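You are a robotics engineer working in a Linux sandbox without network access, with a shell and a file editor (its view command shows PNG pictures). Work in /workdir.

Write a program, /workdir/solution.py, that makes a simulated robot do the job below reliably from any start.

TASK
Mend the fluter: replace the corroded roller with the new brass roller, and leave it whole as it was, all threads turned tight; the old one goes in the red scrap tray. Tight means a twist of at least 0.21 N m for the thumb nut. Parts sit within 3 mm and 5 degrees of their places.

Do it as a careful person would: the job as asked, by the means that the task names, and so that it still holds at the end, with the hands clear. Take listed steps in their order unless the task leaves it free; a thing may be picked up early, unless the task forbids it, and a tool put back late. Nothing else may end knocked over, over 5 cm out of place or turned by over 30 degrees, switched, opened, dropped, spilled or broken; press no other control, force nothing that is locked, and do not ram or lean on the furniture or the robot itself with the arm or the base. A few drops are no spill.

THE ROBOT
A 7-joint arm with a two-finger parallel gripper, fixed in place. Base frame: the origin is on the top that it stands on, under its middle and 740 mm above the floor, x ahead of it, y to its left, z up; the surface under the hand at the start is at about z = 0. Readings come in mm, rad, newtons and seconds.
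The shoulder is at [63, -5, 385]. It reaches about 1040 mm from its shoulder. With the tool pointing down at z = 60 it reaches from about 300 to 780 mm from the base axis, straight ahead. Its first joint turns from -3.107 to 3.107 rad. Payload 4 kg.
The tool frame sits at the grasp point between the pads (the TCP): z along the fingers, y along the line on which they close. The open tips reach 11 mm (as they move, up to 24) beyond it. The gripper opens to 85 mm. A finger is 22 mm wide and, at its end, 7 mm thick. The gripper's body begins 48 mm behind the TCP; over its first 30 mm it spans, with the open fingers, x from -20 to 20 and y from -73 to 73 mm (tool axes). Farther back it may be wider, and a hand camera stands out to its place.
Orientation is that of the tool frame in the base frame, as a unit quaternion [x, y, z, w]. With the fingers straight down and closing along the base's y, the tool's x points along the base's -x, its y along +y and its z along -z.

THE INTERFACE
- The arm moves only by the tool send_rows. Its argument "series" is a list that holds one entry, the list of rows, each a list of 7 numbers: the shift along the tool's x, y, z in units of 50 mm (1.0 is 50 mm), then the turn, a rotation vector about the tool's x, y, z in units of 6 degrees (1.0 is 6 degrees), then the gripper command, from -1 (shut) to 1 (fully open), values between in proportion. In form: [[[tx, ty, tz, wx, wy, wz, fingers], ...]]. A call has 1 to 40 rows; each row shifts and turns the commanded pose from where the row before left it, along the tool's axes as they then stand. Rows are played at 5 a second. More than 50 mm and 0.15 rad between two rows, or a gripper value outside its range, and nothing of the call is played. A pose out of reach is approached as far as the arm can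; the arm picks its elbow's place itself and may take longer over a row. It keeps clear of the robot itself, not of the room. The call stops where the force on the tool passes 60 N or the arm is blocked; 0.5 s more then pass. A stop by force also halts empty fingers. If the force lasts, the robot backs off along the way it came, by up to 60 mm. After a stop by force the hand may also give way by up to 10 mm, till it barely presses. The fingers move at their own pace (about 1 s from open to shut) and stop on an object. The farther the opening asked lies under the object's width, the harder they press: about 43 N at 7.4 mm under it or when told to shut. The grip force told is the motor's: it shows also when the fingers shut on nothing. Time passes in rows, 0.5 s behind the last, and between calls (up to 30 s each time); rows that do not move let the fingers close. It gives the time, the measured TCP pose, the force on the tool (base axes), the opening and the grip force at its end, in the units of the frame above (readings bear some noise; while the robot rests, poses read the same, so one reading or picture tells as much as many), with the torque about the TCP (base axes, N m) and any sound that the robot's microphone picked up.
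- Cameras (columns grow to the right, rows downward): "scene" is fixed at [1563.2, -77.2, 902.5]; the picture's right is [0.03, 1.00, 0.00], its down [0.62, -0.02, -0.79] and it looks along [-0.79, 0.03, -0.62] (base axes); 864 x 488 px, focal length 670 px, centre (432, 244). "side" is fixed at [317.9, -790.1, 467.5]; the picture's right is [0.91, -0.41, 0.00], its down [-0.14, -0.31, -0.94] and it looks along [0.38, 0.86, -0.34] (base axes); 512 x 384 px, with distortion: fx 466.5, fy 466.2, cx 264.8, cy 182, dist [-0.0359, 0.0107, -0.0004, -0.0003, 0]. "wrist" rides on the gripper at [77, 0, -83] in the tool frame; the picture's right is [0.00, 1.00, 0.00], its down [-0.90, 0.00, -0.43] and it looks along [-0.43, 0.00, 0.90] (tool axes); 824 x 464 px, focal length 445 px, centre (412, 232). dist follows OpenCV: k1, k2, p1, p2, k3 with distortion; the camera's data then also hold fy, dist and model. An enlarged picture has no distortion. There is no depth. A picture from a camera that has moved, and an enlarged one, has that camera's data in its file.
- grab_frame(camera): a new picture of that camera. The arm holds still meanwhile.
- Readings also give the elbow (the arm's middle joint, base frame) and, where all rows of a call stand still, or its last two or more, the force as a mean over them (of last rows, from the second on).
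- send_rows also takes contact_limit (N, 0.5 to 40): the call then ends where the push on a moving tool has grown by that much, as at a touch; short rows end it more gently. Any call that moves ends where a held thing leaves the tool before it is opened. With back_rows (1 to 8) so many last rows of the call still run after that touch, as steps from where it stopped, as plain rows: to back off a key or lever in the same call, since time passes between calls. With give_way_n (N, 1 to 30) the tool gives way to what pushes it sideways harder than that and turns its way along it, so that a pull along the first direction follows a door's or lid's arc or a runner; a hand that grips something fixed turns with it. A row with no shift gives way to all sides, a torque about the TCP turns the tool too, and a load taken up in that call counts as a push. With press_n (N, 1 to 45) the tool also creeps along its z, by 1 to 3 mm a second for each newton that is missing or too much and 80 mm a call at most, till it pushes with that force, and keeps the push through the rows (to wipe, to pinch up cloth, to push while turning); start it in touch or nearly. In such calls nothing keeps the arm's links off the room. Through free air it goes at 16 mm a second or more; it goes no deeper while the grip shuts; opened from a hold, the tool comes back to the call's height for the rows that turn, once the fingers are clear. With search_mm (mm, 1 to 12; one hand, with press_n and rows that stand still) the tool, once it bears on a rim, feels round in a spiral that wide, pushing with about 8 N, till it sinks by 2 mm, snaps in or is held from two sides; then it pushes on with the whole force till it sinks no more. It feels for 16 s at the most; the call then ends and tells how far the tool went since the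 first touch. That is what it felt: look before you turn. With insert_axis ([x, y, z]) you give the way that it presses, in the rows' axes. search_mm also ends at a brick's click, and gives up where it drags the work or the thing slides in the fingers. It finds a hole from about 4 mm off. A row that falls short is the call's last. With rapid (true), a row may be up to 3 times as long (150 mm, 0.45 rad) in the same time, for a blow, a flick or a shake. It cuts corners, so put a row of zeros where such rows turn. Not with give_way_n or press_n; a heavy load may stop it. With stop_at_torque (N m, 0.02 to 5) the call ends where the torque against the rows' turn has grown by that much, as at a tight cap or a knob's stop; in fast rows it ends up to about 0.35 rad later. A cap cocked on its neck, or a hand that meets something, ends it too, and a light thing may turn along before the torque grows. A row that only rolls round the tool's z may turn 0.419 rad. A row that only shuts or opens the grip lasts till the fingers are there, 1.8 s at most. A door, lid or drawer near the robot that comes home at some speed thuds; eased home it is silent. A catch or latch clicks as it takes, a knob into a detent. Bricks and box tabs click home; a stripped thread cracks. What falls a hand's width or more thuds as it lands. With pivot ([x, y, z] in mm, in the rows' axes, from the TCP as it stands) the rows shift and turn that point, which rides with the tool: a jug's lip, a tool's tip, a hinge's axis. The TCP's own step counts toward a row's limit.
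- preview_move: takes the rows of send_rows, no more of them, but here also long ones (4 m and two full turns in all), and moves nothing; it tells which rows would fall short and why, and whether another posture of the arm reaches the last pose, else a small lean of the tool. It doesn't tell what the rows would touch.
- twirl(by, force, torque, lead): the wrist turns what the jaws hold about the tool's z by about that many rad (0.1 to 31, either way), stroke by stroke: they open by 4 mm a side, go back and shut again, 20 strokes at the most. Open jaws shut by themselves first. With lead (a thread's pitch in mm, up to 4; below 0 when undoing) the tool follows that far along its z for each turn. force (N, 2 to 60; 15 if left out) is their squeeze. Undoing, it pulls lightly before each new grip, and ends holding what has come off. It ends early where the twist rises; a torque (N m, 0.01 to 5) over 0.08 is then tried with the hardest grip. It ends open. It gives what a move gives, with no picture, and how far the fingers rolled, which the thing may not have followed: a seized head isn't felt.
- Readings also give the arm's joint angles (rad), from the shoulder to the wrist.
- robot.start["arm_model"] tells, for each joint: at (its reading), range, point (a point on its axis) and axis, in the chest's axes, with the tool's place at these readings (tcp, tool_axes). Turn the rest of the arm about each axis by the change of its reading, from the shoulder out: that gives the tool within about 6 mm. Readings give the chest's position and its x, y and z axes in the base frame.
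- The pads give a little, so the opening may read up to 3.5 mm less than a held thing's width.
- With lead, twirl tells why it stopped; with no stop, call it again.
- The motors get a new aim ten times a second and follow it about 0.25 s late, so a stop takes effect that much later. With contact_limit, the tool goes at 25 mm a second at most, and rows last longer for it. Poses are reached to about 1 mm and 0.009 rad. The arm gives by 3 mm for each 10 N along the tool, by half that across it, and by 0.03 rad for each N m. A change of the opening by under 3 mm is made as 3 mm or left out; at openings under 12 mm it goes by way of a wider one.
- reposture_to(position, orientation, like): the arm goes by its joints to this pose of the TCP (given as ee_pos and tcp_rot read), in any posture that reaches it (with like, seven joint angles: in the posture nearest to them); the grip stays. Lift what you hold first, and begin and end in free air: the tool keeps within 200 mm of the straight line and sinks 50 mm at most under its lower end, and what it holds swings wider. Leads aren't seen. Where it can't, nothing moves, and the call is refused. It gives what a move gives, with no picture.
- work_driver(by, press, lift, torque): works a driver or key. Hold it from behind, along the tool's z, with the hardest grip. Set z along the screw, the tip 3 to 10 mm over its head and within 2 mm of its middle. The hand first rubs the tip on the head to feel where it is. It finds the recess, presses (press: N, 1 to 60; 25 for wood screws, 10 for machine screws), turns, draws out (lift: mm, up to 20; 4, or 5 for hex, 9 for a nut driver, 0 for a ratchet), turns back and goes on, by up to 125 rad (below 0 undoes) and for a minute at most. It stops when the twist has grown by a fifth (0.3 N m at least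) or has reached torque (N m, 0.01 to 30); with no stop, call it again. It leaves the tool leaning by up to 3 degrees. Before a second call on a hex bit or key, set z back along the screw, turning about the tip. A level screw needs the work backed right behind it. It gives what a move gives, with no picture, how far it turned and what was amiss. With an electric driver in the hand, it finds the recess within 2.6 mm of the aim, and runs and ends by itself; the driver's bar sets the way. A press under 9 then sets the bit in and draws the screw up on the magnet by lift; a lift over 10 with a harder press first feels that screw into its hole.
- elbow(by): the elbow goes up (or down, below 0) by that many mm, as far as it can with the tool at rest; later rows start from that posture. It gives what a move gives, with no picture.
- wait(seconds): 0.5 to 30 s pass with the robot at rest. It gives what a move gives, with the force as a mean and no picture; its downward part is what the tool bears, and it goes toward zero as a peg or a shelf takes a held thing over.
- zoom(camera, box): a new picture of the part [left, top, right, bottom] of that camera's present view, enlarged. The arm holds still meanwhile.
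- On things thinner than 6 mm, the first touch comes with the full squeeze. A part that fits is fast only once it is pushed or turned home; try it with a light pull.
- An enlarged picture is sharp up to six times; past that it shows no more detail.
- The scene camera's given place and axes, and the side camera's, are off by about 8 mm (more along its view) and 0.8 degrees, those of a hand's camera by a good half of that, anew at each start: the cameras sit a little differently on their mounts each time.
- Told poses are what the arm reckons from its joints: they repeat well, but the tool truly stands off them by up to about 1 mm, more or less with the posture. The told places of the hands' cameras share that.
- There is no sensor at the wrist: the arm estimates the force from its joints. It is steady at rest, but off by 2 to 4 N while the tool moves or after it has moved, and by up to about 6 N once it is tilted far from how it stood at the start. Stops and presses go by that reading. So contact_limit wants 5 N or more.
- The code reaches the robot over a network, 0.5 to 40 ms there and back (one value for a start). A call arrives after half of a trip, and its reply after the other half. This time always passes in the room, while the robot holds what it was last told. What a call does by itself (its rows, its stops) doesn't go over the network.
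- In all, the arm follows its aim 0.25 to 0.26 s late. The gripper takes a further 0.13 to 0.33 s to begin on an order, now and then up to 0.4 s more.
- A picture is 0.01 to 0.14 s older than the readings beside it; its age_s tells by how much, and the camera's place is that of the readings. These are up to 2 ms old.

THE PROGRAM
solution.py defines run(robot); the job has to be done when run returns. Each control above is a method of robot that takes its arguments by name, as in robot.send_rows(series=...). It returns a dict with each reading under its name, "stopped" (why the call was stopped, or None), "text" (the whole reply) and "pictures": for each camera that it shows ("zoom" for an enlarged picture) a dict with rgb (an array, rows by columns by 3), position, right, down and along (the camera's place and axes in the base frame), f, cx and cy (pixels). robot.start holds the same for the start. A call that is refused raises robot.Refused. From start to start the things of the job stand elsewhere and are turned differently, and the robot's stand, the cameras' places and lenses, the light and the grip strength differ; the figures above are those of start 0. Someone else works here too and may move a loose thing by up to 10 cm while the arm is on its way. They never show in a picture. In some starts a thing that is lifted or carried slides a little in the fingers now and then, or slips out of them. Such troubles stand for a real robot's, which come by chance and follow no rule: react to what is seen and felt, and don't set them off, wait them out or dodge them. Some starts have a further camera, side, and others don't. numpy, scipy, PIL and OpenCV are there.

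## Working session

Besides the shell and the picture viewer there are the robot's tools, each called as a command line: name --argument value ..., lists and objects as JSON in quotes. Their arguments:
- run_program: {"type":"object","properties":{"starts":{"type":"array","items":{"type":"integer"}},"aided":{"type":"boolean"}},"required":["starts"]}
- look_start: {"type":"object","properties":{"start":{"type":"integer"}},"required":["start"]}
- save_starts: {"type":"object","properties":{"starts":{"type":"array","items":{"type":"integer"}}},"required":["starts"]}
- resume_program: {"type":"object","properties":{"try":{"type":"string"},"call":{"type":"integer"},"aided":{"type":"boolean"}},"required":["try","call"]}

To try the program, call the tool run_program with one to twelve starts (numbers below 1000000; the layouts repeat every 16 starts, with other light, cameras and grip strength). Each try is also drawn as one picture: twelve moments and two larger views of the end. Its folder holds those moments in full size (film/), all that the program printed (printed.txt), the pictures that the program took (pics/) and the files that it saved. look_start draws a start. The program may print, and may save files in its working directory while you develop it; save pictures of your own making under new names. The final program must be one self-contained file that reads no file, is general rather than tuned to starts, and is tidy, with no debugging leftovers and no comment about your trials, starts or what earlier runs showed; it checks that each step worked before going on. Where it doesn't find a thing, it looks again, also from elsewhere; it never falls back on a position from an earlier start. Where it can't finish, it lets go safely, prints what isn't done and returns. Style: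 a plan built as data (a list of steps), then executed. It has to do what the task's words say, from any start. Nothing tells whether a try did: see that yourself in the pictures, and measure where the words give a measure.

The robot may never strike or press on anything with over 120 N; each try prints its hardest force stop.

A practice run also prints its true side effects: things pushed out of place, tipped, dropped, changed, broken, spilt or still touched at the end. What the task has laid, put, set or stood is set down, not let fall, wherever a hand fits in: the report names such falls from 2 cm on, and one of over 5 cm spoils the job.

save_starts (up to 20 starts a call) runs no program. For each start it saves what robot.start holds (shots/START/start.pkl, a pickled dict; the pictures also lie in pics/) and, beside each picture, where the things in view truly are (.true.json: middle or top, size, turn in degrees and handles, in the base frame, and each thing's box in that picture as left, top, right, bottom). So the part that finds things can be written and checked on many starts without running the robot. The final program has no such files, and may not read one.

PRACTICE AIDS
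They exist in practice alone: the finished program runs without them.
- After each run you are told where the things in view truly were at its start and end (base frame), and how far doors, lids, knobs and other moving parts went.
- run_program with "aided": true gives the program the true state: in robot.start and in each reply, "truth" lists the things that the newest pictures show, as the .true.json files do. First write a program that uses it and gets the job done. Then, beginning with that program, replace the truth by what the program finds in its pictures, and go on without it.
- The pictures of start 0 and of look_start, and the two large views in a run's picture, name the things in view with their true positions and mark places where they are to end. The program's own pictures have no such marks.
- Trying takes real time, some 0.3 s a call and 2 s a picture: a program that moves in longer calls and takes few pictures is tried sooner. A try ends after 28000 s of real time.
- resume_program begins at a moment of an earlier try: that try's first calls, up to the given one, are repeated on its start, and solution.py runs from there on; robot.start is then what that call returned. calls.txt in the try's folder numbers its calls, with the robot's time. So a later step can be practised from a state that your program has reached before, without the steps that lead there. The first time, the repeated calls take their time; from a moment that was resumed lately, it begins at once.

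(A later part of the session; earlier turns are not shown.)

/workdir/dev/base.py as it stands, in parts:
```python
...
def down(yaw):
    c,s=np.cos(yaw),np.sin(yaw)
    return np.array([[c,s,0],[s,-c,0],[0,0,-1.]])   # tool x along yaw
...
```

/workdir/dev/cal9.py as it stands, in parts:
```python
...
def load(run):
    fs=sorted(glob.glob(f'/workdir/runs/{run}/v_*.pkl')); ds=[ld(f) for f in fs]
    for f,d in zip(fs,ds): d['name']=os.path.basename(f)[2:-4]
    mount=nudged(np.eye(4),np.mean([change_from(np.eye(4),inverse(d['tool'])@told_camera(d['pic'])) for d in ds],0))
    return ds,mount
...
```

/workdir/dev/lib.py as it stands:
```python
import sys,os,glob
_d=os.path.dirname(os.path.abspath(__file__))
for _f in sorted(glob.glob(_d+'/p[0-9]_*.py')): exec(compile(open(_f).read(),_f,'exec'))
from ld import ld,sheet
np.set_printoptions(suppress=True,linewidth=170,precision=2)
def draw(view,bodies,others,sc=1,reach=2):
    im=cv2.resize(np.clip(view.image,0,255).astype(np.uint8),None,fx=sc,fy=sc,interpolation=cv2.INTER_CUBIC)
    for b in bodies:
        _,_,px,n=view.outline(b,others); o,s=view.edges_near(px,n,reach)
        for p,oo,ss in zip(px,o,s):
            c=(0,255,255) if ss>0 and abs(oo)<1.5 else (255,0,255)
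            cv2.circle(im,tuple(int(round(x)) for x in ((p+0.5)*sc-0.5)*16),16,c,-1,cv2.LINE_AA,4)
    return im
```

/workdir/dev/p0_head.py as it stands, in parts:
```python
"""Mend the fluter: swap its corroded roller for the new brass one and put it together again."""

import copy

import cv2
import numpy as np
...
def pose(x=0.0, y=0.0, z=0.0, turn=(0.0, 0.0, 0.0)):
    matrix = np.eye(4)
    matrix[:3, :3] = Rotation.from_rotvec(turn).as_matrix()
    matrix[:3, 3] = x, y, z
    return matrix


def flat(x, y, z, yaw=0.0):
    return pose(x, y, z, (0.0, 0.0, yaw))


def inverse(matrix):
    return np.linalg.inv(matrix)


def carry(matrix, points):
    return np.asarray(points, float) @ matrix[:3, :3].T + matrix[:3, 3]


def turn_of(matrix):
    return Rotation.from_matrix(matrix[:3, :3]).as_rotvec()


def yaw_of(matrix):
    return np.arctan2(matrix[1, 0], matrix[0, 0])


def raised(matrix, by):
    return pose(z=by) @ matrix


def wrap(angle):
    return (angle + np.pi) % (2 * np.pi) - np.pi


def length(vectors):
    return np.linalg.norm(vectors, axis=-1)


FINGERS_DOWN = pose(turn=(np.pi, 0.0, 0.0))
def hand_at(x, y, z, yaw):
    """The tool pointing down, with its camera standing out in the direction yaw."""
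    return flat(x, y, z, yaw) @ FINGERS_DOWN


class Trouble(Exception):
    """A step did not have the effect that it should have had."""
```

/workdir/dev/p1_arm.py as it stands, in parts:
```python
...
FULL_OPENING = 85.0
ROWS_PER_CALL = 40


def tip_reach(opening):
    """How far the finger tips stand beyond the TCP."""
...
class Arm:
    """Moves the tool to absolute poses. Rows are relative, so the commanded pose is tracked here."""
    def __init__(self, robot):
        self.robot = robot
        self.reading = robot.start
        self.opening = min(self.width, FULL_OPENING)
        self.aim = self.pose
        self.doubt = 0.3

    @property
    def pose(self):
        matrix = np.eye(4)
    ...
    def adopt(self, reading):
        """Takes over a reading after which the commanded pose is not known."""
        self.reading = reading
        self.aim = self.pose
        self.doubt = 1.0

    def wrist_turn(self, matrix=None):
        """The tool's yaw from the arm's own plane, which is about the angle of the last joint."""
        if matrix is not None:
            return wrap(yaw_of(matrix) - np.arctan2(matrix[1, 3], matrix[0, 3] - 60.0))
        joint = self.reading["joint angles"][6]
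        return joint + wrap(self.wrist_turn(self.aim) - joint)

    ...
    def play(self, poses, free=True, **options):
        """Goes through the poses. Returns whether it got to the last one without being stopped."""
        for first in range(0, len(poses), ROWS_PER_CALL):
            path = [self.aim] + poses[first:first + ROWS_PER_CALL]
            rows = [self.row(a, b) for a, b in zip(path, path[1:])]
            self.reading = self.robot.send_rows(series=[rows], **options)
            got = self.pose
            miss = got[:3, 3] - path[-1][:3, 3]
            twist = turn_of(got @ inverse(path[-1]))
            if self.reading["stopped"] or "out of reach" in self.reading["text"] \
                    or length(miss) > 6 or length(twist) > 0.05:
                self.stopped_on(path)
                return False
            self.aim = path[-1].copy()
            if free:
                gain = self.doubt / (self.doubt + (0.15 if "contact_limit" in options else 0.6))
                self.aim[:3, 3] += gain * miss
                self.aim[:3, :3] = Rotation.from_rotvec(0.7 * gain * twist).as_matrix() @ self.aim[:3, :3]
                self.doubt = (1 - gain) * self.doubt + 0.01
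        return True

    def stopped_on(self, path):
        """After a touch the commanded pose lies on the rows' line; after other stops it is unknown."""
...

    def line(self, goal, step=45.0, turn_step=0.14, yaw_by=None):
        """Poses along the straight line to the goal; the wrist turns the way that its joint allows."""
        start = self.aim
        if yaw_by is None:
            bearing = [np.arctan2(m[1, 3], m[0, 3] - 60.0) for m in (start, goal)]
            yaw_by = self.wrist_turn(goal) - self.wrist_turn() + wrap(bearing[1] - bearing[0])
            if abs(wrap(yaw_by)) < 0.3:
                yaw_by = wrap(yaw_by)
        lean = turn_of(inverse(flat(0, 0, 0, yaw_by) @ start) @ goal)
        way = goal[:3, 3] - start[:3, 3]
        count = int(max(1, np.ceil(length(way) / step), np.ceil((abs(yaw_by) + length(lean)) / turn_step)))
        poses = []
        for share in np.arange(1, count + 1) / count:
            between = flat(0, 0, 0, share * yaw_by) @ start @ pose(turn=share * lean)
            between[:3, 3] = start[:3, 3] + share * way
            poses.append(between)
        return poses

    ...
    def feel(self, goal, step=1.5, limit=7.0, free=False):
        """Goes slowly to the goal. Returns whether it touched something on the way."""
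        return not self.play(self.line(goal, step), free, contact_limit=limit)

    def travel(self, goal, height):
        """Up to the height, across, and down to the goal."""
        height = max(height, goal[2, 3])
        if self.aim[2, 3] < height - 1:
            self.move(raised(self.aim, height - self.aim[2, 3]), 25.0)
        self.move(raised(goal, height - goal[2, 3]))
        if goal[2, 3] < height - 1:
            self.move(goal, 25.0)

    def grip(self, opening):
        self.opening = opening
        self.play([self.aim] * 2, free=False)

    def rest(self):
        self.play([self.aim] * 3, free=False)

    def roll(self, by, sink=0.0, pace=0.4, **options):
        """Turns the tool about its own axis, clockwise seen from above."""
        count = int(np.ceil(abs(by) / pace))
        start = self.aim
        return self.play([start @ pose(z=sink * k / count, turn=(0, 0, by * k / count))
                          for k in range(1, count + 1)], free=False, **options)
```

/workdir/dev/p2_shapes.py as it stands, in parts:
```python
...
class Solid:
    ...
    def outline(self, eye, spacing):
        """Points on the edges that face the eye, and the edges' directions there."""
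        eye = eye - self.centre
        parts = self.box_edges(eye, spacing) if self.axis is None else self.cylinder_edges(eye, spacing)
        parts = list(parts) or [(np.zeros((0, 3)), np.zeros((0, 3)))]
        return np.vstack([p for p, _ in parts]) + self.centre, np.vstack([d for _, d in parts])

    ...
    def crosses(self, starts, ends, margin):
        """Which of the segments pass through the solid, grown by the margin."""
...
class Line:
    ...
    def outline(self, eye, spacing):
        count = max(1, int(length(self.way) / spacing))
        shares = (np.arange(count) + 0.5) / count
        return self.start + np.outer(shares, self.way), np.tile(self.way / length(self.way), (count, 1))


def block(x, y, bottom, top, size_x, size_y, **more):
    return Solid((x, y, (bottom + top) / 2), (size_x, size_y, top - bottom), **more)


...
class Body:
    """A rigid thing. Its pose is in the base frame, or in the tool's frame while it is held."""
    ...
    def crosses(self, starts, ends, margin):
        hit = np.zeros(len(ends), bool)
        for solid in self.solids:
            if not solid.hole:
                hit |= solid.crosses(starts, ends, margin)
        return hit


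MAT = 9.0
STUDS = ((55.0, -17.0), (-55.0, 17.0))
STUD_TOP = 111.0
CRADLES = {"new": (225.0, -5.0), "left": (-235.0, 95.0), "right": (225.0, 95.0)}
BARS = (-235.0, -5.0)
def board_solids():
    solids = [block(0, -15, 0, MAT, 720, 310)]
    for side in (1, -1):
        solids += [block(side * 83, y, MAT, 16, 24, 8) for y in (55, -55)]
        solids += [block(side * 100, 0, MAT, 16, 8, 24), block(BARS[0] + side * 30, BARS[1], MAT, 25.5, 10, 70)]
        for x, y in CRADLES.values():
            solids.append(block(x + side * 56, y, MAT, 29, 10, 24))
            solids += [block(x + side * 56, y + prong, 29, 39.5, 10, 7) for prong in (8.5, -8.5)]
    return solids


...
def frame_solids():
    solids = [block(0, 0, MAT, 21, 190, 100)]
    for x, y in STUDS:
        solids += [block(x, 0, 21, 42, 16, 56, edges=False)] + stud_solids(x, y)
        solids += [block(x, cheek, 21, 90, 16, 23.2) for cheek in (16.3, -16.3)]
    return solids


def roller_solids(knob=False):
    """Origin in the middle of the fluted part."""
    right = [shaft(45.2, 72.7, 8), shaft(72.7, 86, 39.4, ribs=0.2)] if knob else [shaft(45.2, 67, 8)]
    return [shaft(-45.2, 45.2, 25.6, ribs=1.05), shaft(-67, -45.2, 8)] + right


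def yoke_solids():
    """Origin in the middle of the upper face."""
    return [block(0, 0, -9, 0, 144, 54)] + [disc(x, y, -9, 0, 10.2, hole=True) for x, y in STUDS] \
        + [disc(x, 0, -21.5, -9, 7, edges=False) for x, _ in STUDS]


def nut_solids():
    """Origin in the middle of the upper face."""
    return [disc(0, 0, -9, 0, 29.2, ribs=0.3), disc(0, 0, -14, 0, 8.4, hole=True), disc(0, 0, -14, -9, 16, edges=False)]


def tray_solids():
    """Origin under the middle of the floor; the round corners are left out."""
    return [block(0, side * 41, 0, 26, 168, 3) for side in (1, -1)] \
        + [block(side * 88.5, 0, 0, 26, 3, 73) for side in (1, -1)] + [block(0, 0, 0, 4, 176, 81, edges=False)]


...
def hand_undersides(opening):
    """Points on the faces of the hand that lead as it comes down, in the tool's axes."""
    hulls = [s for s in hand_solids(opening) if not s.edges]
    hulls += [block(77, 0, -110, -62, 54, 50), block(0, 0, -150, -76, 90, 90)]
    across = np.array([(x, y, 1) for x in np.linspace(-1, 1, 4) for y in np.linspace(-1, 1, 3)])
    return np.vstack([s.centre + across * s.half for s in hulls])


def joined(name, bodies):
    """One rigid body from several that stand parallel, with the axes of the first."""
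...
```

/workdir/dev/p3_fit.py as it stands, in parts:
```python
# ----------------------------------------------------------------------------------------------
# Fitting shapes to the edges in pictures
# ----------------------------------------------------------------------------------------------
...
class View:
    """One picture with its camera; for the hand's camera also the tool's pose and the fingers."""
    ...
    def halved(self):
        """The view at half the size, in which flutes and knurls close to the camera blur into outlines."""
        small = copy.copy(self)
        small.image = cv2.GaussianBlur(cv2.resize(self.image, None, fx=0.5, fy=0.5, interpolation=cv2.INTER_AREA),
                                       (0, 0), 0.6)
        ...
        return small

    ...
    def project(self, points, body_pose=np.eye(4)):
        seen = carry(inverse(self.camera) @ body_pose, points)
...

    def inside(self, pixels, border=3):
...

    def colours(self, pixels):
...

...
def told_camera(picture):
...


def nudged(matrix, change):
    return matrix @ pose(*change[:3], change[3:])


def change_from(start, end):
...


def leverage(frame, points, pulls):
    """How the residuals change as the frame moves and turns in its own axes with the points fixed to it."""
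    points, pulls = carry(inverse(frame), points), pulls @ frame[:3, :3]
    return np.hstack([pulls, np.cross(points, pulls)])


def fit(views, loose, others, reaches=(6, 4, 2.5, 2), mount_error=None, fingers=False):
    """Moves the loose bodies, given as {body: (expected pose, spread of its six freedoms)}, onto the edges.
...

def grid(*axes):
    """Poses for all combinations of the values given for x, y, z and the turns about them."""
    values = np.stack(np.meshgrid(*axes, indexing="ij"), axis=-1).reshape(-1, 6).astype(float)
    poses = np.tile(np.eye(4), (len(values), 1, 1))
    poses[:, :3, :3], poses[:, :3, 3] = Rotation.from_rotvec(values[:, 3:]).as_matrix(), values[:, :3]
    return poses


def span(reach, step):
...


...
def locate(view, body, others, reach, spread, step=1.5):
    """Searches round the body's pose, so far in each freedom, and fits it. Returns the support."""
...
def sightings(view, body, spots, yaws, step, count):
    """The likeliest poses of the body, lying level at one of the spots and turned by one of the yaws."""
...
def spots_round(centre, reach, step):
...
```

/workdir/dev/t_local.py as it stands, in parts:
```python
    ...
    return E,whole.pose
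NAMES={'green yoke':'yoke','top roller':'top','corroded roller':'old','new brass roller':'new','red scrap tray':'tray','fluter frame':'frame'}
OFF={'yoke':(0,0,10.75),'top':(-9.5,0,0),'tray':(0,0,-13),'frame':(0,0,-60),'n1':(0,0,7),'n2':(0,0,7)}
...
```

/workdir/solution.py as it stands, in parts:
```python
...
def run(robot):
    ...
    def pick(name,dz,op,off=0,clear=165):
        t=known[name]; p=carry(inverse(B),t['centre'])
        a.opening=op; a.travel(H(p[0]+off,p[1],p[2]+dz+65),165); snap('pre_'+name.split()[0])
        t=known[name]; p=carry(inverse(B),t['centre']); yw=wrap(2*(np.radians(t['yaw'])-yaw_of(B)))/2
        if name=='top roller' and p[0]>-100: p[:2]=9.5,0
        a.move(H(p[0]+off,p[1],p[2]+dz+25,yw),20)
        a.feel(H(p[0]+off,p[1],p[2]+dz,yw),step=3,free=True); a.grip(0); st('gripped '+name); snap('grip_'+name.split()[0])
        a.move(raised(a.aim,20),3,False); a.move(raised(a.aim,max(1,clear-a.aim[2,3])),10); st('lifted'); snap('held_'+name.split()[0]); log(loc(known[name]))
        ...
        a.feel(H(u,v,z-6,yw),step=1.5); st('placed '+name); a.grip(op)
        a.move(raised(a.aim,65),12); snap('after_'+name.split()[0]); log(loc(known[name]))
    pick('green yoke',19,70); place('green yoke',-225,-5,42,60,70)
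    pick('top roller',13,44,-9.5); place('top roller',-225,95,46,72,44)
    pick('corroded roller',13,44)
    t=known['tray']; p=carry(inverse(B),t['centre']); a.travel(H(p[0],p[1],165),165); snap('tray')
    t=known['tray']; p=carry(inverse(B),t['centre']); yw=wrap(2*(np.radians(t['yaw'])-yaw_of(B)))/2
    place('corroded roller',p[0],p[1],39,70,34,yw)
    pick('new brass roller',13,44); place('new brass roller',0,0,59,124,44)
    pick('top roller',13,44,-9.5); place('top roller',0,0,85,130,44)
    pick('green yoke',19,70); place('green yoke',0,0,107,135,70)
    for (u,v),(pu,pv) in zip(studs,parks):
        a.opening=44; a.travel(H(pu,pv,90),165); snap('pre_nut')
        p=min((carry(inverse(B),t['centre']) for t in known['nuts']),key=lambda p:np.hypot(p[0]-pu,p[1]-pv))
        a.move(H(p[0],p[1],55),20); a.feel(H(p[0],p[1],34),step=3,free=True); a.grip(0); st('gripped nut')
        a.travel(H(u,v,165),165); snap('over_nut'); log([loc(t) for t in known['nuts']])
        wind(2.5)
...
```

```bash
cd /workdir/dev && python3 - <<'E'
import re
s=open('p1_arm.py').read()
s=s.replace('''ROWS_PER_CALL = 40
''','''ROWS_PER_CALL = 40
WRIST_BEHIND_TOOL = 309.5
LONGEST_STRETCH = 728.0
''')
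s=s.replace('''        self.doubt = 0.3

''','''        self.doubt = 0.3
        self.shoulder = np.add(robot.start["chest position"], (robot.start["arm_model"]["point"][0][0], 0, 0))

''',1)
s=s.replace('''    def wrist_turn(self, matrix=None):
        """The tool's yaw from the arm's own plane, which is about the angle of the last joint."""
        if matrix is not None:
            return wrap(yaw_of(matrix) - np.arctan2(matrix[1, 3], matrix[0, 3] - 60.0))
''','''    def bearing(self, matrix):
        x, y, _ = matrix[:3, 3] - self.shoulder
        return np.arctan2(y, x)

    def stretch(self, matrix):
        """The way from the shoulder to the wrist with the tool at that pose."""
        return carry(matrix, (0, 0, -WRIST_BEHIND_TOOL)) - self.shoulder

    def within_reach(self, matrix):
        """The pose, drawn in level toward the shoulder where it is too far."""
        x, y, z = self.stretch(matrix)
        share = max(0.0, 1 - np.sqrt(max(LONGEST_STRETCH ** 2 - z ** 2, 0.0)) / np.hypot(x, y))
        return pose(-share * x, -share * y) @ matrix

    def wrist_turn(self, matrix=None):
        """The tool's yaw from the arm's own plane, which is about the angle of the last joint."""
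        if matrix is not None:
            return wrap(yaw_of(matrix) - self.bearing(matrix))
''')
s=s.replace('''    def line(self, goal, step=45.0, turn_step=0.14, yaw_by=None):
        """Poses along the straight line to the goal; the wrist turns the way that its joint allows."""
        start = self.aim
        if yaw_by is None:
            bearing = [np.arctan2(m[1, 3], m[0, 3] - 60.0) for m in (start, goal)]
            yaw_by = self.wrist_turn(goal) - self.wrist_turn() + wrap(bearing[1] - bearing[0])
            if abs(wrap(yaw_by)) < 0.3:
                yaw_by = wrap(yaw_by)
''','''    def line(self, goal, step=45.0, turn_step=0.14):
        """Poses along the straight line to the goal; the wrist turns the way that its joint allows."""
        start = self.aim
        yaw_by = self.wrist_turn(goal) - self.wrist_turn() + wrap(self.bearing(goal) - self.bearing(start))
        if abs(wrap(yaw_by)) < 0.3:
            yaw_by = wrap(yaw_by)
''')
s=s.replace('''                self.stopped_on(path)
                return False
''','''                self.stopped_on(path)
                if "left the tool" in (self.reading["stopped"] or ""):
                    raise Trouble("the part slipped out of the fingers")
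                return False
''')
s=s.replace('''        height = max(height, goal[2, 3])
        if self.aim[2, 3] < height - 1:
            self.move(raised(self.aim, height - self.aim[2, 3]), 25.0)
        self.move(raised(goal, height - goal[2, 3]))
        if goal[2, 3] < height - 1:
            self.move(goal, 25.0)
''','''        goal = self.within_reach(goal)
        height = max(height, goal[2, 3])
        if length(goal[:2, 3] - self.aim[:2, 3]) > 12 or length(turn_of(inverse(self.aim) @ goal)) > 0.15:
            self.rise(height)
            self.move(self.within_reach(raised(goal, height - goal[2, 3])))
        if length(change_from(self.aim, goal) * (1, 1, 1, 100, 100, 100)) > 1:
            self.move(goal, 25.0)

    def rise(self, height, step=25.0):
        if self.aim[2, 3] < height - 1:
            self.move(self.within_reach(raised(self.aim, height - self.aim[2, 3])), step)
''')
open('p1_arm.py','w').write(s)

s=open('p3_fit.py').read()
a=s.index('def nudged'); b=s.index('def leverage')
moved=s[a:b]; s=s[:a]+s[b:]
s=s.replace('\n\n\n\ndef grid','\n\n\ndef grid')
open('p3_fit.py','w').write(s)
s=open('p0_head.py').read()
s=s.replace('def wrap(',moved+'def wrap(').replace('import copy\n','import copy\nfrom collections import namedtuple\n')
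open('p0_head.py','w').write(s)
E
cat > p4_bench.py <<'E'

# ----------------------------------------------------------------------------------------------
# The bench: what stands where, as far as the cameras have shown it
# ----------------------------------------------------------------------------------------------

TRAVEL_HEIGHT = 165.0
HOVER = 60.0
CLEARLY_SEEN = 0.68
BARELY_SEEN = 0.5

# below: how far the origin lies under the TCP when held; lying: its height over a surface that it lies on;
# twins: turns that leave the shape as it is; yaws: the directions to be told apart in a search.
Kind = namedtuple("Kind", "solids below width opening lying twins yaws")
LEANS = [pose(turn=(np.radians(lean), 0, 0)) for lean in span(24, 6)]
HALF_TURN, FULL_TURN = np.radians(np.arange(0, 180, 4)), np.radians(np.arange(0, 360, 4))
NUT = Kind(nut_solids(), 12, 29.4, 42, 14, [flat(0, 0, 0, yaw) for yaw in FULL_TURN[::3]], [0.0])
YOKE = Kind(yoke_solids(), 8, 54, 70, 21.5, [pose()], HALF_TURN)
ROLLER = Kind(roller_solids(), 13, 25.4, 40, 13, LEANS, HALF_TURN)
KNOB_ROLLER = Kind(roller_solids(knob=True), 13, 25.4, 40, 15, LEANS, FULL_TURN)
TRAY = Kind(tray_solids(), None, None, None, 0, [], HALF_TURN)

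# on: the thing that it belongs to; looks: the heights over it from which it is looked at, the last of which
# clears its rim; slack: how far along and across a part may lie from its middle.
Seat = namedtuple("Seat", "on place looks slack")
YOKE_TOP, NUT_TIGHT, NUT_FREE = 99.0, 113.0, 121.0
SEATS = {
    "knob-side stud": Seat("frame", pose(*STUDS[0], NUT_FREE), (32,), (3, 3)),
    "far stud": Seat("frame", pose(*STUDS[1], NUT_FREE), (32,), (3, 3)),
    "top of the frame": Seat("frame", pose(0, 0, YOKE_TOP), (30,), (3, 3)),
    "upper bearings": Seat("frame", pose(0, 0, 72), (45,), (3.5, 3)),
    "lower bearings": Seat("frame", pose(0, 0, 46), (65,), (3.5, 3)),
    "scrap tray": Seat("tray", pose(0, 0, 17), (120, 35), (28, 32)),
    "bars": Seat("board", pose(*BARS, 34.5), (25,), (20, 12)),
    "spare's cradle": Seat("board", pose(*CRADLES["new"], 33), (28,), (9, 4)),
    "left cradle": Seat("board", pose(*CRADLES["left"], 33), (28,), (9, 4)),
    "right cradle": Seat("board", pose(*CRADLES["right"], 33), (28,), (9, 4)),
    "knob-side mat": Seat("board", pose(45, 105, MAT + NUT.lying), (20,), (30, 30)),
    "far mat": Seat("board", pose(-45, 105, MAT + NUT.lying), (20,), (30, 30)),
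}

# Each part's kind, its seat at the start, and where it can be laid aside.
PARTS = {
    "knob-side nut": (NUT, "knob-side stud", "knob-side mat"),
    "far nut": (NUT, "far stud", "far mat"),
    "yoke": (YOKE, "top of the frame", "bars"),
    "top roller": (KNOB_ROLLER, "upper bearings", "left cradle"),
    "corroded roller": (ROLLER, "lower bearings", "right cradle"),
    "brass roller": (ROLLER, "spare's cradle", "spare's cradle"),
}


class Part(Body):
    """A loose thing. It is missed when it has proved not to be at its pose."""

    def __init__(self, name, kind, seat=None, rest=None):
        super().__init__(name, kind.solids)
        self.kind, self.seat, self.rest = kind, seat, rest
        self.missed = False


def in_leaflet(points):
    """Which points (board axes) lie in the room of the leaflet, which leans back behind the mat."""
    x, y, z = points.T
    return (np.abs(x) < 330) & (y > 155 + 0.5 * z) & (z < 285)


class Bench:
    def __init__(self, robot, arm):
        self.robot, self.arm = robot, arm
        self.board, self.frame = Body("board", board_solids()), Body("frame", frame_solids())
        self.tray = Part("tray", TRAY)
        self.parts = [Part(name, *data) for name, data in PARTS.items()]
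        self.bodies = [self.board, self.frame, self.tray] + self.parts
        self.named = {body.name: body for body in self.bodies}
        self.mounts, self.mount_error = [], np.eye(4)
        self.lay_out(np.eye(4))

    def lay_out(self, board):
        """Assumes everything in its seat on a board at that pose."""
        self.board.pose = self.frame.pose = board
        self.tray.pose, self.tray.missed = board @ pose(170, -105, MAT), True
        for part in self.parts:
            part.pose = raised(self.seat_pose(part.seat), (NUT_TIGHT - NUT_FREE) * (part.kind is NUT))

    def seat_pose(self, seat):
        return self.named[SEATS[seat].on].pose @ SEATS[seat].place

    def sits(self, part, seat):
        """Whether the part, as last seen, lies in the seat."""
        ends = [(0, 0, 0)] if part.kind is NUT else [(-45, 0, 0), (45, 0, 0)]
        seen = carry(inverse(self.seat_pose(seat)) @ part.pose, ends)
        if part.kind is not KNOB_ROLLER:
            seen = seen[np.argsort(seen[:, 0])]
        return not part.held and (np.abs(seen - ends) < (*SEATS[seat].slack, 10)).all()

    def whole(self):
        """The board with the fluter on it as one body."""
        whole = joined("whole", [self.board, self.frame]
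                       + [part for part in self.parts if part.seat and SEATS[part.seat].on == "frame"])
        whole.pose = self.board.pose
        return whole

    def known(self):
        return [body for body in self.bodies if not getattr(body, "missed", False)]

    def look(self):
        """A picture of the hand's camera."""
        picture = self.robot.grab_frame(camera="wrist")["pictures"]["wrist"]
        self.mounts.append(change_from(np.eye(4), inverse(self.arm.pose) @ told_camera(picture)))
        view = View(picture, nudged(np.eye(4), np.median(self.mounts, axis=0)), self.arm.width)
        view.camera = view.told @ self.mount_error
        return view

    # The board and the hand's camera

    def board_guesses(self, camera):
        """Poses of the board that a fixed camera suggests, the likeliest first."""
        view = View(self.robot.grab_frame(camera=camera)["pictures"][camera])
        spots = spots_round(self.arm.shoulder * (1, 1, 0), 900, 10)
        spots = spots[view.inside(view.project(spots + (0, 0, 75)))]
        red, green, blue = view.colours(view.project(spots + (0, 0, 75))[None])[0].T
        spots = spots[(green > 1.15 * red + 3) & (green > 0.95 * blue)]
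        mat, whole = Body("mat", [block(0, 0, 0, MAT, *MAT_SIZE)]), self.whole()
        guesses = []
        for found in sightings(view, mat, spots, np.radians(np.arange(0, 180, 2)), 14, 4):
            for turn in (0, np.pi):
                whole.pose = found @ flat(0, 0, 0, turn) @ pose(0, -MAT_MIDDLE)
                fit([view], {whole: (whole.pose, (30, 30, 15, 0.02, 0.02, 0.1))}, [], (12, 8, 5, 3, 2))
                guesses.append((view.support(whole, []), flat(*whole.pose[:2, 3], 0, yaw_of(whole.pose))))
        return [guess for _, guess in sorted(guesses, key=lambda guess: -guess[0])]

    def survey(self, guess):
        """Measures the board near the guess, and with it how the hand's camera sits on its mount."""
        self.lay_out(guess)
        whole = self.whole()
        self.arm.travel(guess @ hand_at(0, -90, 340, -np.pi / 2), 340)
        view = self.look()
        locate(view, view.fingers, [], (12, 12, 12, 0, 0, 0), (5, 5, 5, 0.003, 0.003, 0.003))
        mount = inverse(view.tool) @ view.told
        self.mount_error = self.mount_error @ inverse(mount) @ inverse(view.fingers.pose) @ mount
        view.camera, view.fingers.pose = view.told @ self.mount_error, np.eye(4)
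        if locate(view, whole, [], (60, 60, 0, 0, 0, 0.08), (10, 10, 3, 0.005, 0.005, 0.03), 4) < 0.6:
            return False
        whole.pose = flat(*whole.pose[:2, 3], 0, yaw_of(whole.pose))
        views = [view]
        along = 0.0 if abs(self.arm.wrist_turn(whole.pose)) < np.pi / 2 else np.pi
        for station, opening in ((hand_at(0, 0, 220, -np.pi / 2), FULL_OPENING), (hand_at(0, 0, 200, along), 44)):
            self.arm.opening = opening
            self.arm.move(whole.pose @ station)
            views.append(self.look())
        self.mount_error = fit(views, {whole: (whole.pose, (5, 5, 0.1, 1e-4, 1e-4, 0.02))}, [],
                               (10, 7, 5, 3, 2.5, 2), self.mount_error, fingers=True)
        if np.mean([view.support(whole, []) for view in views]) < CLEARLY_SEEN:
            return False
        self.lay_out(flat(*whole.pose[:2, 3], 0, yaw_of(whole.pose)))
        self.spot(self.tray, views[0], 220)
        return True

    # Loose things

    def follow_frame(self, view):
        """The frame has a little play between its stops, and takes what sits in it along."""
        before = self.frame.pose
        if len(view.outline(self.frame, self.known())[0]) > 60:
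            fit([view], {self.frame: (before, (0.4, 0.4, 0.05, 3e-4, 3e-4, 0.004))}, self.known(), (4, 2.5, 2))
        for part in self.parts:
            if not part.held and part.seat and SEATS[part.seat].on == "frame":
                part.pose = self.frame.pose @ inverse(before) @ part.pose

    def settle(self, thing, view, reach=10):
        """Fits a thing that lies near its pose. Returns the support."""
        turn = 0.0 if thing.kind is NUT else reach / 100
        return locate(view, thing, self.known(), (reach, reach, 0, 0, 0, turn), (3, 3, 0.2, 0.002, 0.002, 0.05))

    def overlaps(self, thing):
        """Whether the thing's pose is taken by another one."""
        return any(length(other.pose[:3, 3] - thing.pose[:3, 3]) < 14 for other in self.parts
                   if other is not thing and not other.held and not other.missed)

    def spot(self, thing, view, reach):
        """Searches one view for a thing that is not where it was. Returns the support."""
        before, results = thing.pose, []
        spots = spots_round(np.append(before[:2, 3], MAT + thing.kind.lying), reach, 4)
        spots = spots[~in_leaflet(carry(inverse(self.board.pose), spots))]
        guesses = sightings(view, thing, spots, yaw_of(before) + np.array(thing.kind.yaws), 4, 8)
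        for guess in [before] + guesses:
            if thing.kind is not KNOB_ROLLER and abs(wrap(yaw_of(guess) - yaw_of(before))) > np.pi / 2:
                guess = guess @ flat(0, 0, 0, np.pi)
            thing.pose = guess
            support = self.settle(thing, view, 4)
            results.append((support * (not self.overlaps(thing)), thing.pose))
        support, found = max(results, key=lambda result: result[0])
        thing.missed = support < BARELY_SEEN
        thing.pose = before if thing.missed else found
        return support

    def lookouts(self, thing):
        """Poses from which the surroundings of the thing's last place are seen."""
        x, y, _ = carry(inverse(self.board.pose), thing.pose[:3, 3])
        return [self.board.pose @ hand_at(x, min(y, 60) - 20, 290, -np.pi / 2)] \
            + [self.board.pose @ hand_at(x, min(y, 100), 290, yaw) for yaw in (0, np.pi)]

    def measure_held(self, part, view):
        """Fits the part in the fingers. Returns whether it has slid there."""
        view, expected = view.halved(), part.pose
        fit([view], {part: (expected, (0.6, 0.3, 0.3, 0.003, 0.005, 0.003))}, [], (3, 2.5, 2))
        firm, firm_support = part.pose, view.support(part, [])
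        if locate(view, part, [], (9, 0, 9, 0, 0.25, 0), (2, 0.5, 2, 0.003, 0.04, 0.003)) > firm_support + 0.12:
            return True
        part.pose = firm
        return False

    def awkwardness(self, hand, opening, part):
        """What speaks against having the hand there: things in its way, a far reach, a wrung wrist."""
        points = carry(hand, hand_undersides(opening))
        clashes = in_leaflet(carry(inverse(self.board.pose), points)).sum()
        for body in self.known():
            if body is not part and not body.held:
                to_body = inverse(body.pose)
                clashes += body.crosses(carry(to_body, points), carry(to_body, points + (0, 0, 150)), 1.0).sum()
        return 3 * clashes + 0.5 * max(0.0, length(self.arm.stretch(hand)) - LONGEST_STRETCH + 6) \
            + 0.3 * abs(self.arm.wrist_turn(hand)) + 4 * length(hand[:2, 2])
E
python3 - <<'E'
s=open('/workdir/dev/p2_shapes.py').read()
s=s.replace("MAT = 9.0\n","MAT, MAT_SIZE, MAT_MIDDLE = 9.0, (720.0, 310.0), -15.0\n").replace("block(0, -15, 0, MAT, 720, 310)","block(0, MAT_MIDDLE, 0, MAT, *MAT_SIZE)")
open('/workdir/dev/p2_shapes.py','w').write(s)
E
cat > p5_job.py <<'E'

# ----------------------------------------------------------------------------------------------
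# The steps
# ----------------------------------------------------------------------------------------------

THREAD_PITCH = 1.25
STROKE = 5.0
STROKE_RISE = THREAD_PITCH * STROKE / (2 * np.pi)
TIGHTENING_TORQUE = 0.33
ATTEMPTS = 5


class Job:
    """Each step starts from what it finds, so that it can be tried again after a mishap."""

    def __init__(self, robot):
        self.robot = robot
        self.arm = Arm(robot)
        self.bench = Bench(robot, self.arm)

    @property
    def held(self):
        return next((part for part in self.bench.parts if part.held), None)

    # Finding, taking and putting

    def best_grasp(self, part):
        """The tool's pose for taking the part, and the part's pose in the tool then."""
        grips = [pose(z=part.kind.below, turn=(0, 0, turn)) @ FINGERS_DOWN for turn in (0, np.pi)]
        choices = [(part.pose @ twin @ grip, inverse(grip)) for twin in part.kind.twins for grip in grips]
        return min(choices, key=lambda choice: self.bench.awkwardness(choice[0], part.kind.opening, part))

    def inspect(self, thing):
        """Looks at the thing from close above its pose. Returns how well it shows there."""
        if thing is self.bench.tray:
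            self.arm.travel(raised(self.best_release(self.held, "scrap tray"), 120), TRAVEL_HEIGHT)
        else:
            self.arm.opening = thing.kind.opening
            self.arm.travel(raised(self.best_grasp(thing)[0], HOVER), TRAVEL_HEIGHT)
        view = self.bench.look()
        self.bench.follow_frame(view)
        return self.bench.settle(thing, view)

    def find(self, thing):
        """Brings the hand over the thing and measures its pose, searching where it is not at its last one."""
        last, doubtful = thing.pose, []
        for lookout in [None] * (not thing.missed) + self.bench.lookouts(thing):
            if lookout is not None:
                thing.pose = last
                self.arm.travel(lookout, TRAVEL_HEIGHT)
                if self.bench.spot(thing, self.bench.look(), 150) < BARELY_SEEN:
                    continue
            doubtful.append((self.inspect(thing), thing.pose))
            if doubtful[-1][0] > CLEARLY_SEEN:
                break
        else:
            support, thing.pose = max(doubtful + [(0, last)], key=lambda sighting: sighting[0])
            thing.missed = support < BARELY_SEEN or self.inspect(thing) < BARELY_SEEN
            if thing.missed:
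                raise Trouble("the %s is not to be seen" % thing.name)
        if thing.seat and not self.bench.sits(thing, thing.seat):
            thing.seat = None

    def reach_for(self, part):
        """Brings the open fingers round the part. Returns its pose in the tool."""
        grasp, in_hand = self.best_grasp(part)
        self.arm.travel(raised(grasp, 35), TRAVEL_HEIGHT)
        if self.arm.feel(grasp, 4.0, free=True) and self.arm.pose[2, 3] > grasp[2, 3] + 2.5:
            part.missed = True
            raise Trouble("the fingers met something on their way to the %s" % part.name)
        return in_hand

    def close_on(self, part, opening=0.0):
        self.arm.grip(opening)
        if not self.is_gripped(part):
            part.missed = True
            raise Trouble("the %s is not between the fingers" % part.name)

    def is_gripped(self, part):
        return abs(self.arm.width - part.kind.width) < 3 and self.arm.reading["gripper_force"] > 8

    def lift(self, part, in_hand):
        """Draws the gripped part out of its seat, gently at first."""
        clear = SEATS[part.seat].looks[-1] if part.seat else 20
        part.held, part.pose = True, in_hand
        self.arm.move(raised(self.arm.aim, 20), 4.0, free=False)
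        self.arm.rise(max(self.arm.aim[2, 3] + clear - 20, TRAVEL_HEIGHT), 12.0)
        if not self.is_gripped(part):
            raise Trouble("the %s slipped out of the fingers" % part.name)

    def take(self, part):
        in_hand = self.reach_for(part)
        self.close_on(part)
        self.lift(part, in_hand)

    def best_release(self, part, seat):
        """The tool's pose that brings the held part into the seat."""
        choices = [self.bench.seat_pose(seat) @ twin @ inverse(part.pose) for twin in part.kind.twins]
        return min(choices, key=lambda hand: self.bench.awkwardness(hand, part.kind.width + 8, part))

    def lower(self, part, seat):
        """Lowers the held part into the seat. Returns whether it went all the way down."""
        if SEATS[seat].on == "tray":
            self.find(self.bench.tray)
        self.arm.travel(raised(self.best_release(part, seat), SEATS[seat].looks[-1]), TRAVEL_HEIGHT)
        view = self.bench.look()
        if not self.is_gripped(part):
            raise Trouble("the %s slipped out of the fingers" % part.name)
        self.bench.measure_held(part, view)
        if SEATS[seat].on == "frame":
            self.bench.follow_frame(view)
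        if SEATS[seat].on == "tray" and self.bench.settle(self.bench.tray, view) < BARELY_SEEN:
            self.bench.tray.missed = True
            return False
        goal = self.best_release(part, seat)
        tolerance = 2.3 if part.kind is NUT else 4.0
        self.arm.move(raised(goal, SEATS[seat].looks[-1] - 5), 5.0)
        for x, y in ((0, 0), (1.2, 0), (-1.2, 0), (0, 1.2), (0, -1.2), (2.4, 0), (-2.4, 0)):
            shifted = goal @ pose(x, y)
            if x or y:
                self.arm.move(raised(shifted, self.arm.aim[2, 3] + 2 - shifted[2, 3]), 2.0, free=False)
            self.arm.feel(raised(shifted, -4), 1.5)
            if self.arm.pose[2, 3] - goal[2, 3] < tolerance:
                return True
        return False

    def let_go(self, part, seat):
        self.arm.grip(part.kind.width + 9)
        part.held, part.seat, part.pose = False, seat, self.bench.seat_pose(seat)
        self.arm.move(raised(self.arm.aim, 30), 10.0)

    def put(self, part, seat):
        for _ in range(2):
            if self.lower(part, seat):
                return self.let_go(part, seat)
            self.arm.rise(TRAVEL_HEIGHT, 10.0)
        raise Trouble("the %s does not go into the %s" % (part.name, seat))

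    def recover(self):
        """Leaves the hand empty and clear of the work; a part that is still held is laid aside."""
        part = self.held
        if part is not None:
            self.arm.rest()
            if self.is_gripped(part):
                self.lower(part, part.rest)
                self.let_go(part, part.rest)
            else:
                part.held = False
                fallen = self.arm.pose @ part.pose
                height = self.bench.seat_pose(part.seat)[2, 3] if part.seat else MAT + part.kind.lying
                part.pose = flat(*fallen[:2, 3], height, yaw_of(fallen))
        self.arm.grip(min(self.arm.width + 10, FULL_OPENING))
        self.arm.rise(TRAVEL_HEIGHT, 10.0)

    # Threads

    def wind(self, to):
        """Turns the hand round its axis, so that the wrist has room for a stroke."""
        self.arm.roll(self.arm.wrist_turn() - to)

    def follow_thread(self, nut, by):
        """Notes that the nut has risen by so much, and keeps the hand at its height."""
        nut.pose = raised(nut.pose, np.clip(nut.pose[2, 3] + by, NUT_TIGHT, NUT_FREE) - nut.pose[2, 3])
        self.arm.aim = raised(self.arm.aim, nut.pose[2, 3] + NUT.below - self.arm.aim[2, 3])

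    def comes_off(self):
        """Tries the gripped nut with a light pull."""
        start, height = self.arm.aim, self.arm.pose[2, 3]
        self.arm.move(raised(start, 3), 1.0, free=False)
        if self.arm.pose[2, 3] - height > 2:
            return True
        self.arm.move(start, 1.5, free=False)
        return False

    # Steps of the plan

    def survey(self):
        self.arm.opening = FULL_OPENING
        self.arm.rise(340)
        for camera in [name for name in ("scene", "side") if name in self.robot.start["pictures"]]:
            if any(self.bench.survey(guess) for guess in self.bench.board_guesses(camera)[:3]):
                return
        raise Trouble("the fluter is not to be seen")

    def move(self, name, seat):
        part = self.bench.named[name]
        for _ in range(3):
            if not part.held:
                self.find(part)
                if self.bench.sits(part, seat):
                    part.seat = seat
                    return
                self.take(part)
            self.put(part, seat)
        raise Trouble("the %s does not stay in the %s" % (name, seat))

    def unscrew(self, name):
        nut = self.bench.named[name]
        self.find(nut)
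        if nut.seat is None or SEATS[nut.seat].on != "frame":
            return
        in_hand = self.reach_for(nut)
        for _ in range(14):
            self.wind(-STROKE / 2)
            self.close_on(nut)
            self.arm.roll(-STROKE, -STROKE_RISE)
            nut.pose = raised(nut.pose, min(STROKE_RISE, NUT_FREE - nut.pose[2, 3]))
            if nut.pose[2, 3] > NUT_FREE - 0.5 and self.comes_off():
                return self.lift(nut, in_hand)
            self.arm.grip(NUT.opening)
            self.keep_level(nut)
        raise Trouble("the %s does not come off" % name)

    def keep_level(self, nut):
        rise = nut.pose[2, 3] + NUT.below - self.arm.aim[2, 3]
        if abs(rise) > 0.7:
            self.arm.move(raised(self.arm.aim, rise), free=False)

    def tighten(self, name, stud):
        nut = self.bench.named[name]
        if nut.missed or nut.seat != stud:
            self.move(name, stud)
        self.reach_for(nut)
        while nut.pose[2, 3] > NUT_TIGHT + 1.5:
            self.wind(STROKE / 2)
            self.close_on(nut, NUT.width - 3.4)
            turned = self.arm.roll(STROKE, STROKE_RISE + 0.3, stop_at_torque=0.25)
            nut.pose = raised(nut.pose, -STROKE_RISE)
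            self.arm.grip(NUT.opening)
            self.keep_level(nut)
            if not turned:
                break
        for _ in range(4):
            self.arm.adopt(self.robot.twirl(by=15, force=15, lead=THREAD_PITCH, torque=TIGHTENING_TORQUE))
            self.arm.opening = NUT.opening
            if self.arm.reading["stopped"]:
                break
        tight = "rose to the torque" in (self.arm.reading["stopped"] or "")
        nut.pose = raised(nut.pose, NUT_TIGHT - nut.pose[2, 3])
        self.arm.rest()
        self.arm.move(raised(self.arm.aim, 30), 10.0)
        self.find(nut)
        if not tight or nut.seat != stud:
            raise Trouble("the %s is not tight" % name)

    def withdraw(self):
        self.arm.travel(self.bench.board.pose @ hand_at(0, -90, 340, -np.pi / 2), 340)

    def attempt(self, action, *things):
        """Does one step, recovering from mishaps. Returns None, or what kept it from being done."""
        trouble = None
        for _ in range(ATTEMPTS):
            try:
                if trouble is not None:
                    self.recover()
                action(self, *things)
                return None
            except (Trouble, self.robot.Refused) as mishap:
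                trouble = mishap
        return trouble


# ----------------------------------------------------------------------------------------------
# The plan
# ----------------------------------------------------------------------------------------------

PLAN = [
    (Job.survey,),
    (Job.unscrew, "knob-side nut"),
    (Job.move, "knob-side nut", "knob-side mat"),
    (Job.unscrew, "far nut"),
    (Job.move, "far nut", "far mat"),
    (Job.move, "yoke", "bars"),
    (Job.move, "top roller", "left cradle"),
    (Job.move, "corroded roller", "scrap tray"),
    (Job.move, "brass roller", "lower bearings"),
    (Job.move, "top roller", "upper bearings"),
    (Job.move, "yoke", "top of the frame"),
    (Job.move, "knob-side nut", "knob-side stud"),
    (Job.tighten, "knob-side nut", "knob-side stud"),
    (Job.move, "far nut", "far stud"),
    (Job.tighten, "far nut", "far stud"),
    (Job.withdraw,),
]


def run(robot):
    job = Job(robot)
    for number, step in enumerate(PLAN):
        trouble = job.attempt(*step)
        if trouble is not None:
            job.attempt(Job.recover)
            print("Stopped: %s. Not done:" % trouble)
            for action, *things in PLAN[number:]:
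                print("  %s %s" % (action.__name__, ": ".join(things)))
            return
    print("The fluter is mended, and the corroded roller lies in the scrap tray.")
E
cat > hooks.py <<'E'

# ---------------- development hooks (not part of the final program) ----------------
import pickle, time, traceback
_D = dict(job=None, n=0, truth=None, calls=0)
_TN = {'yoke': 'green yoke', 'top roller': 'top roller', 'corroded roller': 'corroded roller', 'brass roller': 'new brass roller',
       'tray': 'red scrap tray', 'frame': 'fluter frame', 'knob-side nut': 'thumb nut', 'far nut': 'thumb nut'}
_OFF = {'yoke': (0, 0, -10.75), 'top roller': (9.5, 0, 0), 'tray': (0, 0, 13), 'frame': (0, 0, 60), 'knob-side nut': (0, 0, -7), 'far nut': (0, 0, -7)}
def _r(v, d=1): return [round(float(x), d) for x in v]
def _log(*x):
    print('%4d %6.1f' % (_D['calls'], _D['job'].arm.reading['clock']), *x, flush=True)
def _loc(m):
    m = inverse(_D['job'].bench.board.pose) @ m
    return _r([*m[:3, 3], np.degrees(yaw_of(m)), np.degrees(np.arcsin(np.clip(m[2, 0], -1, 1)))])
def _err(b):
    j = _D['job']; p = j.arm.pose @ b.pose if b.held else b.pose
    ts = [t for t in (_D['truth'] or []) if t['name'] == _TN[b.name] and 'centre' in t]
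    if not ts: return ''
    c = carry(p, _OFF.get(b.name, (0, 0, 0)))
    t = min(ts, key=lambda t: length(c - t['centre']))
    e = j.bench.board.pose[:3, :3].T @ (c - t['centre'])
    return 'ERR %s yaw %.1f tilt %s' % (_r(e), np.degrees(wrap(2 * (yaw_of(p) - np.radians(t['yaw']))) / 2), t.get('tilt'))
class _Spy:
    def __init__(s, robot): s._r = robot; s.start = robot.start; s.Refused = robot.Refused
    def __getattr__(s, name):
        f = getattr(s._r, name)
        def g(**k):
            r = f(**k); _D['calls'] += 1
            if r.get('pictures') and 'truth' in r: _D['truth'] = r['truth']
            if name == 'twirl': _log('   twirl', r['text'][r['text'].find('fingers rolled'):].replace('\n', ' | ')[:200], r['ee_pos'])
            elif r.get('stopped') and 'changed by as much' not in r['stopped']: _log('   STOP', r['stopped'][:140], r['ft_force'])
            elif 'out of reach' in r['text']: _log('   REACH', [l for l in r['text'].split('\n') if 'out of reach' in l])
            if 'sound' in r['text']: _log('   SOUND', [l for l in r['text'].split('\n') if 'sound' in l])
            return r
        return g
def _wrap(cls, name, after=None, before=None):
    f = getattr(cls, name)
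    def g(self, *a, **k):
        if before: before(self, *a, **k)
        try: r = f(self, *a, **k)
        except Trouble as e:
            if not getattr(e, 'told', 0): _log('!! TROUBLE in', name, e, _loc(_D['job'].arm.pose), _D['job'].arm.width); e.told = 1
            raise
        if after: after(self, r, *a, **k)
        return r
    g.__name__ = name; setattr(cls, name, g)
def _state():
    j = _D['job']; b = j.bench
    return dict(bodies={x.name: {k: v for k, v in x.__dict__.items() if k in ('pose', 'held', 'seat', 'missed')} for x in b.bodies}, mounts=list(b.mounts), mount_error=b.mount_error,
                aim=j.arm.aim, opening=j.arm.opening, doubt=j.arm.doubt, tool=j.arm.pose, width=j.arm.width, truth=_D['truth'], step=_D.get('step'))
_STATES = {}
def _save():
    _STATES[_D['calls']] = copy.deepcopy(_state()); pickle.dump(_STATES, open('states.pkl', 'wb'))
_wrap(Bench, 'look', lambda s, r: _save())
_wrap(Bench, 'survey', lambda s, r, g: _log('survey', r, _r([*s.board.pose[:2, 3], np.degrees(yaw_of(s.board.pose))]), 'E', _r(change_from(np.eye(4), s.mount_error) * [1, 1, 1, 1e3, 1e3, 1e3]), _err(s.frame)))
_wrap(Bench, 'spot', lambda s, r, t, *a: _log('  spot', t.name, '%.2f' % r, _loc(t.pose), _err(t)))
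_wrap(Job, 'inspect', lambda s, r, t: _log('  inspect', t.name, '%.2f' % r, _loc(t.pose), _err(t), '| F', _loc(s.bench.frame.pose)[:4], _err(s.bench.frame)[:30]))
_wrap(Bench, 'measure_held', lambda s, r, p, v: _log('  held', p.name, 'SLID' if r else 'firm', '%.2f' % v.halved().support(p, []), _r([*p.pose[:3, 3], np.degrees(np.arcsin(p.pose[2, 0]))]), _err(p)))
_wrap(Arm, 'feel', lambda s, r, *a, **k: _log('    feel', r, _loc(s.pose), 'goal z %.1f' % a[0][2, 3], s.reading['ft_force']))
_wrap(Job, 'close_on', lambda s, r, p, *a: _log('    grip', s.arm.width, s.arm.reading['gripper_force'], _loc(s.arm.pose)) if p.kind is not NUT or p.seat is None or SEATS[p.seat].on != 'frame' else 0)
_wrap(Job, 'comes_off', lambda s, r: _log('    comes_off', r, _loc(s.arm.pose)))
_wrap(Job, 'lower', lambda s, r, p, seat: _log('  lower', p.name, seat, r, '| F', _loc(s.bench.frame.pose)[:4], _err(s.bench.frame)[:30]))
for _n in ('find', 'lift', 'put', 'reach_for', 'recover'): _wrap(Job, _n)
_init = Job.__init__
def _job_init(self, robot):
    _init(self, robot); _D['job'] = self
    if RESUME:
        st = pickle.loads(RESUME); _D['calls'] = RESUME_CALL
        for n, d in st['bodies'].items(): self.bench.named[n].__dict__.update(d)
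        self.bench.mounts, self.bench.mount_error = st['mounts'], st['mount_error']
        self.arm.aim, self.arm.opening, self.arm.doubt = st['aim'], st['opening'], st['doubt']
        del PLAN[:st['step']]; _D['step'] = st['step'] - 1
Job.__init__ = _job_init
_attempt = Job.attempt
def _job_attempt(self, action, *things):
    _D['step'] = _D.get('step', -1) + 1
    _log('STEP', _D['step'], action.__name__, *things); _save()
    r = _attempt(self, action, *things)
    if r is not None: _log('!! FAILED', r)
    return r
Job.attempt = _job_attempt
_run = run
def run(robot):
    _D['truth'] = robot.start.get('truth')
    _run(_Spy(robot)); _log('END')
E
cat > build.py <<'E'
import glob,sys,pickle,os
d=os.path.dirname(os.path.abspath(__file__))
s='\n'.join(open(f).read().strip('\n')+'\n\n' for f in sorted(glob.glob(d+'/p[0-9]_*.py'))).rstrip('\n')+'\n'
a=sys.argv[1:]
if a[:1]!=['final']:
    if len(a)>=2:
        st=pickle.load(open(f'{d}/../runs/{a[0]}/states.pkl','rb'))[int(a[1])]
        s+=f'RESUME={pickle.dumps(st)!r}\nRESUME_CALL={a[1]}\n'
    else: s+='RESUME=None\n'
    s+=open(d+'/hooks.py').read()
    if len(a)>=3: s+=open(a[2]).read()
compile(s,'solution.py','exec')
open(d+'/../solution.py','w').write(s); print(len(s.split('\n')),'lines')
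E
python3 - <<'E'
s=open('/workdir/dev/p5_job.py').read()
a=s.index('    def follow_thread'); b=s.index('    def comes_off')
s=s[:a]+s[b:]
open('/workdir/dev/p5_job.py','w').write(s)
E
python3 build.py && python3 -c "
from lib import *
print('ok')"
```

```text
1305 lines
ok
```

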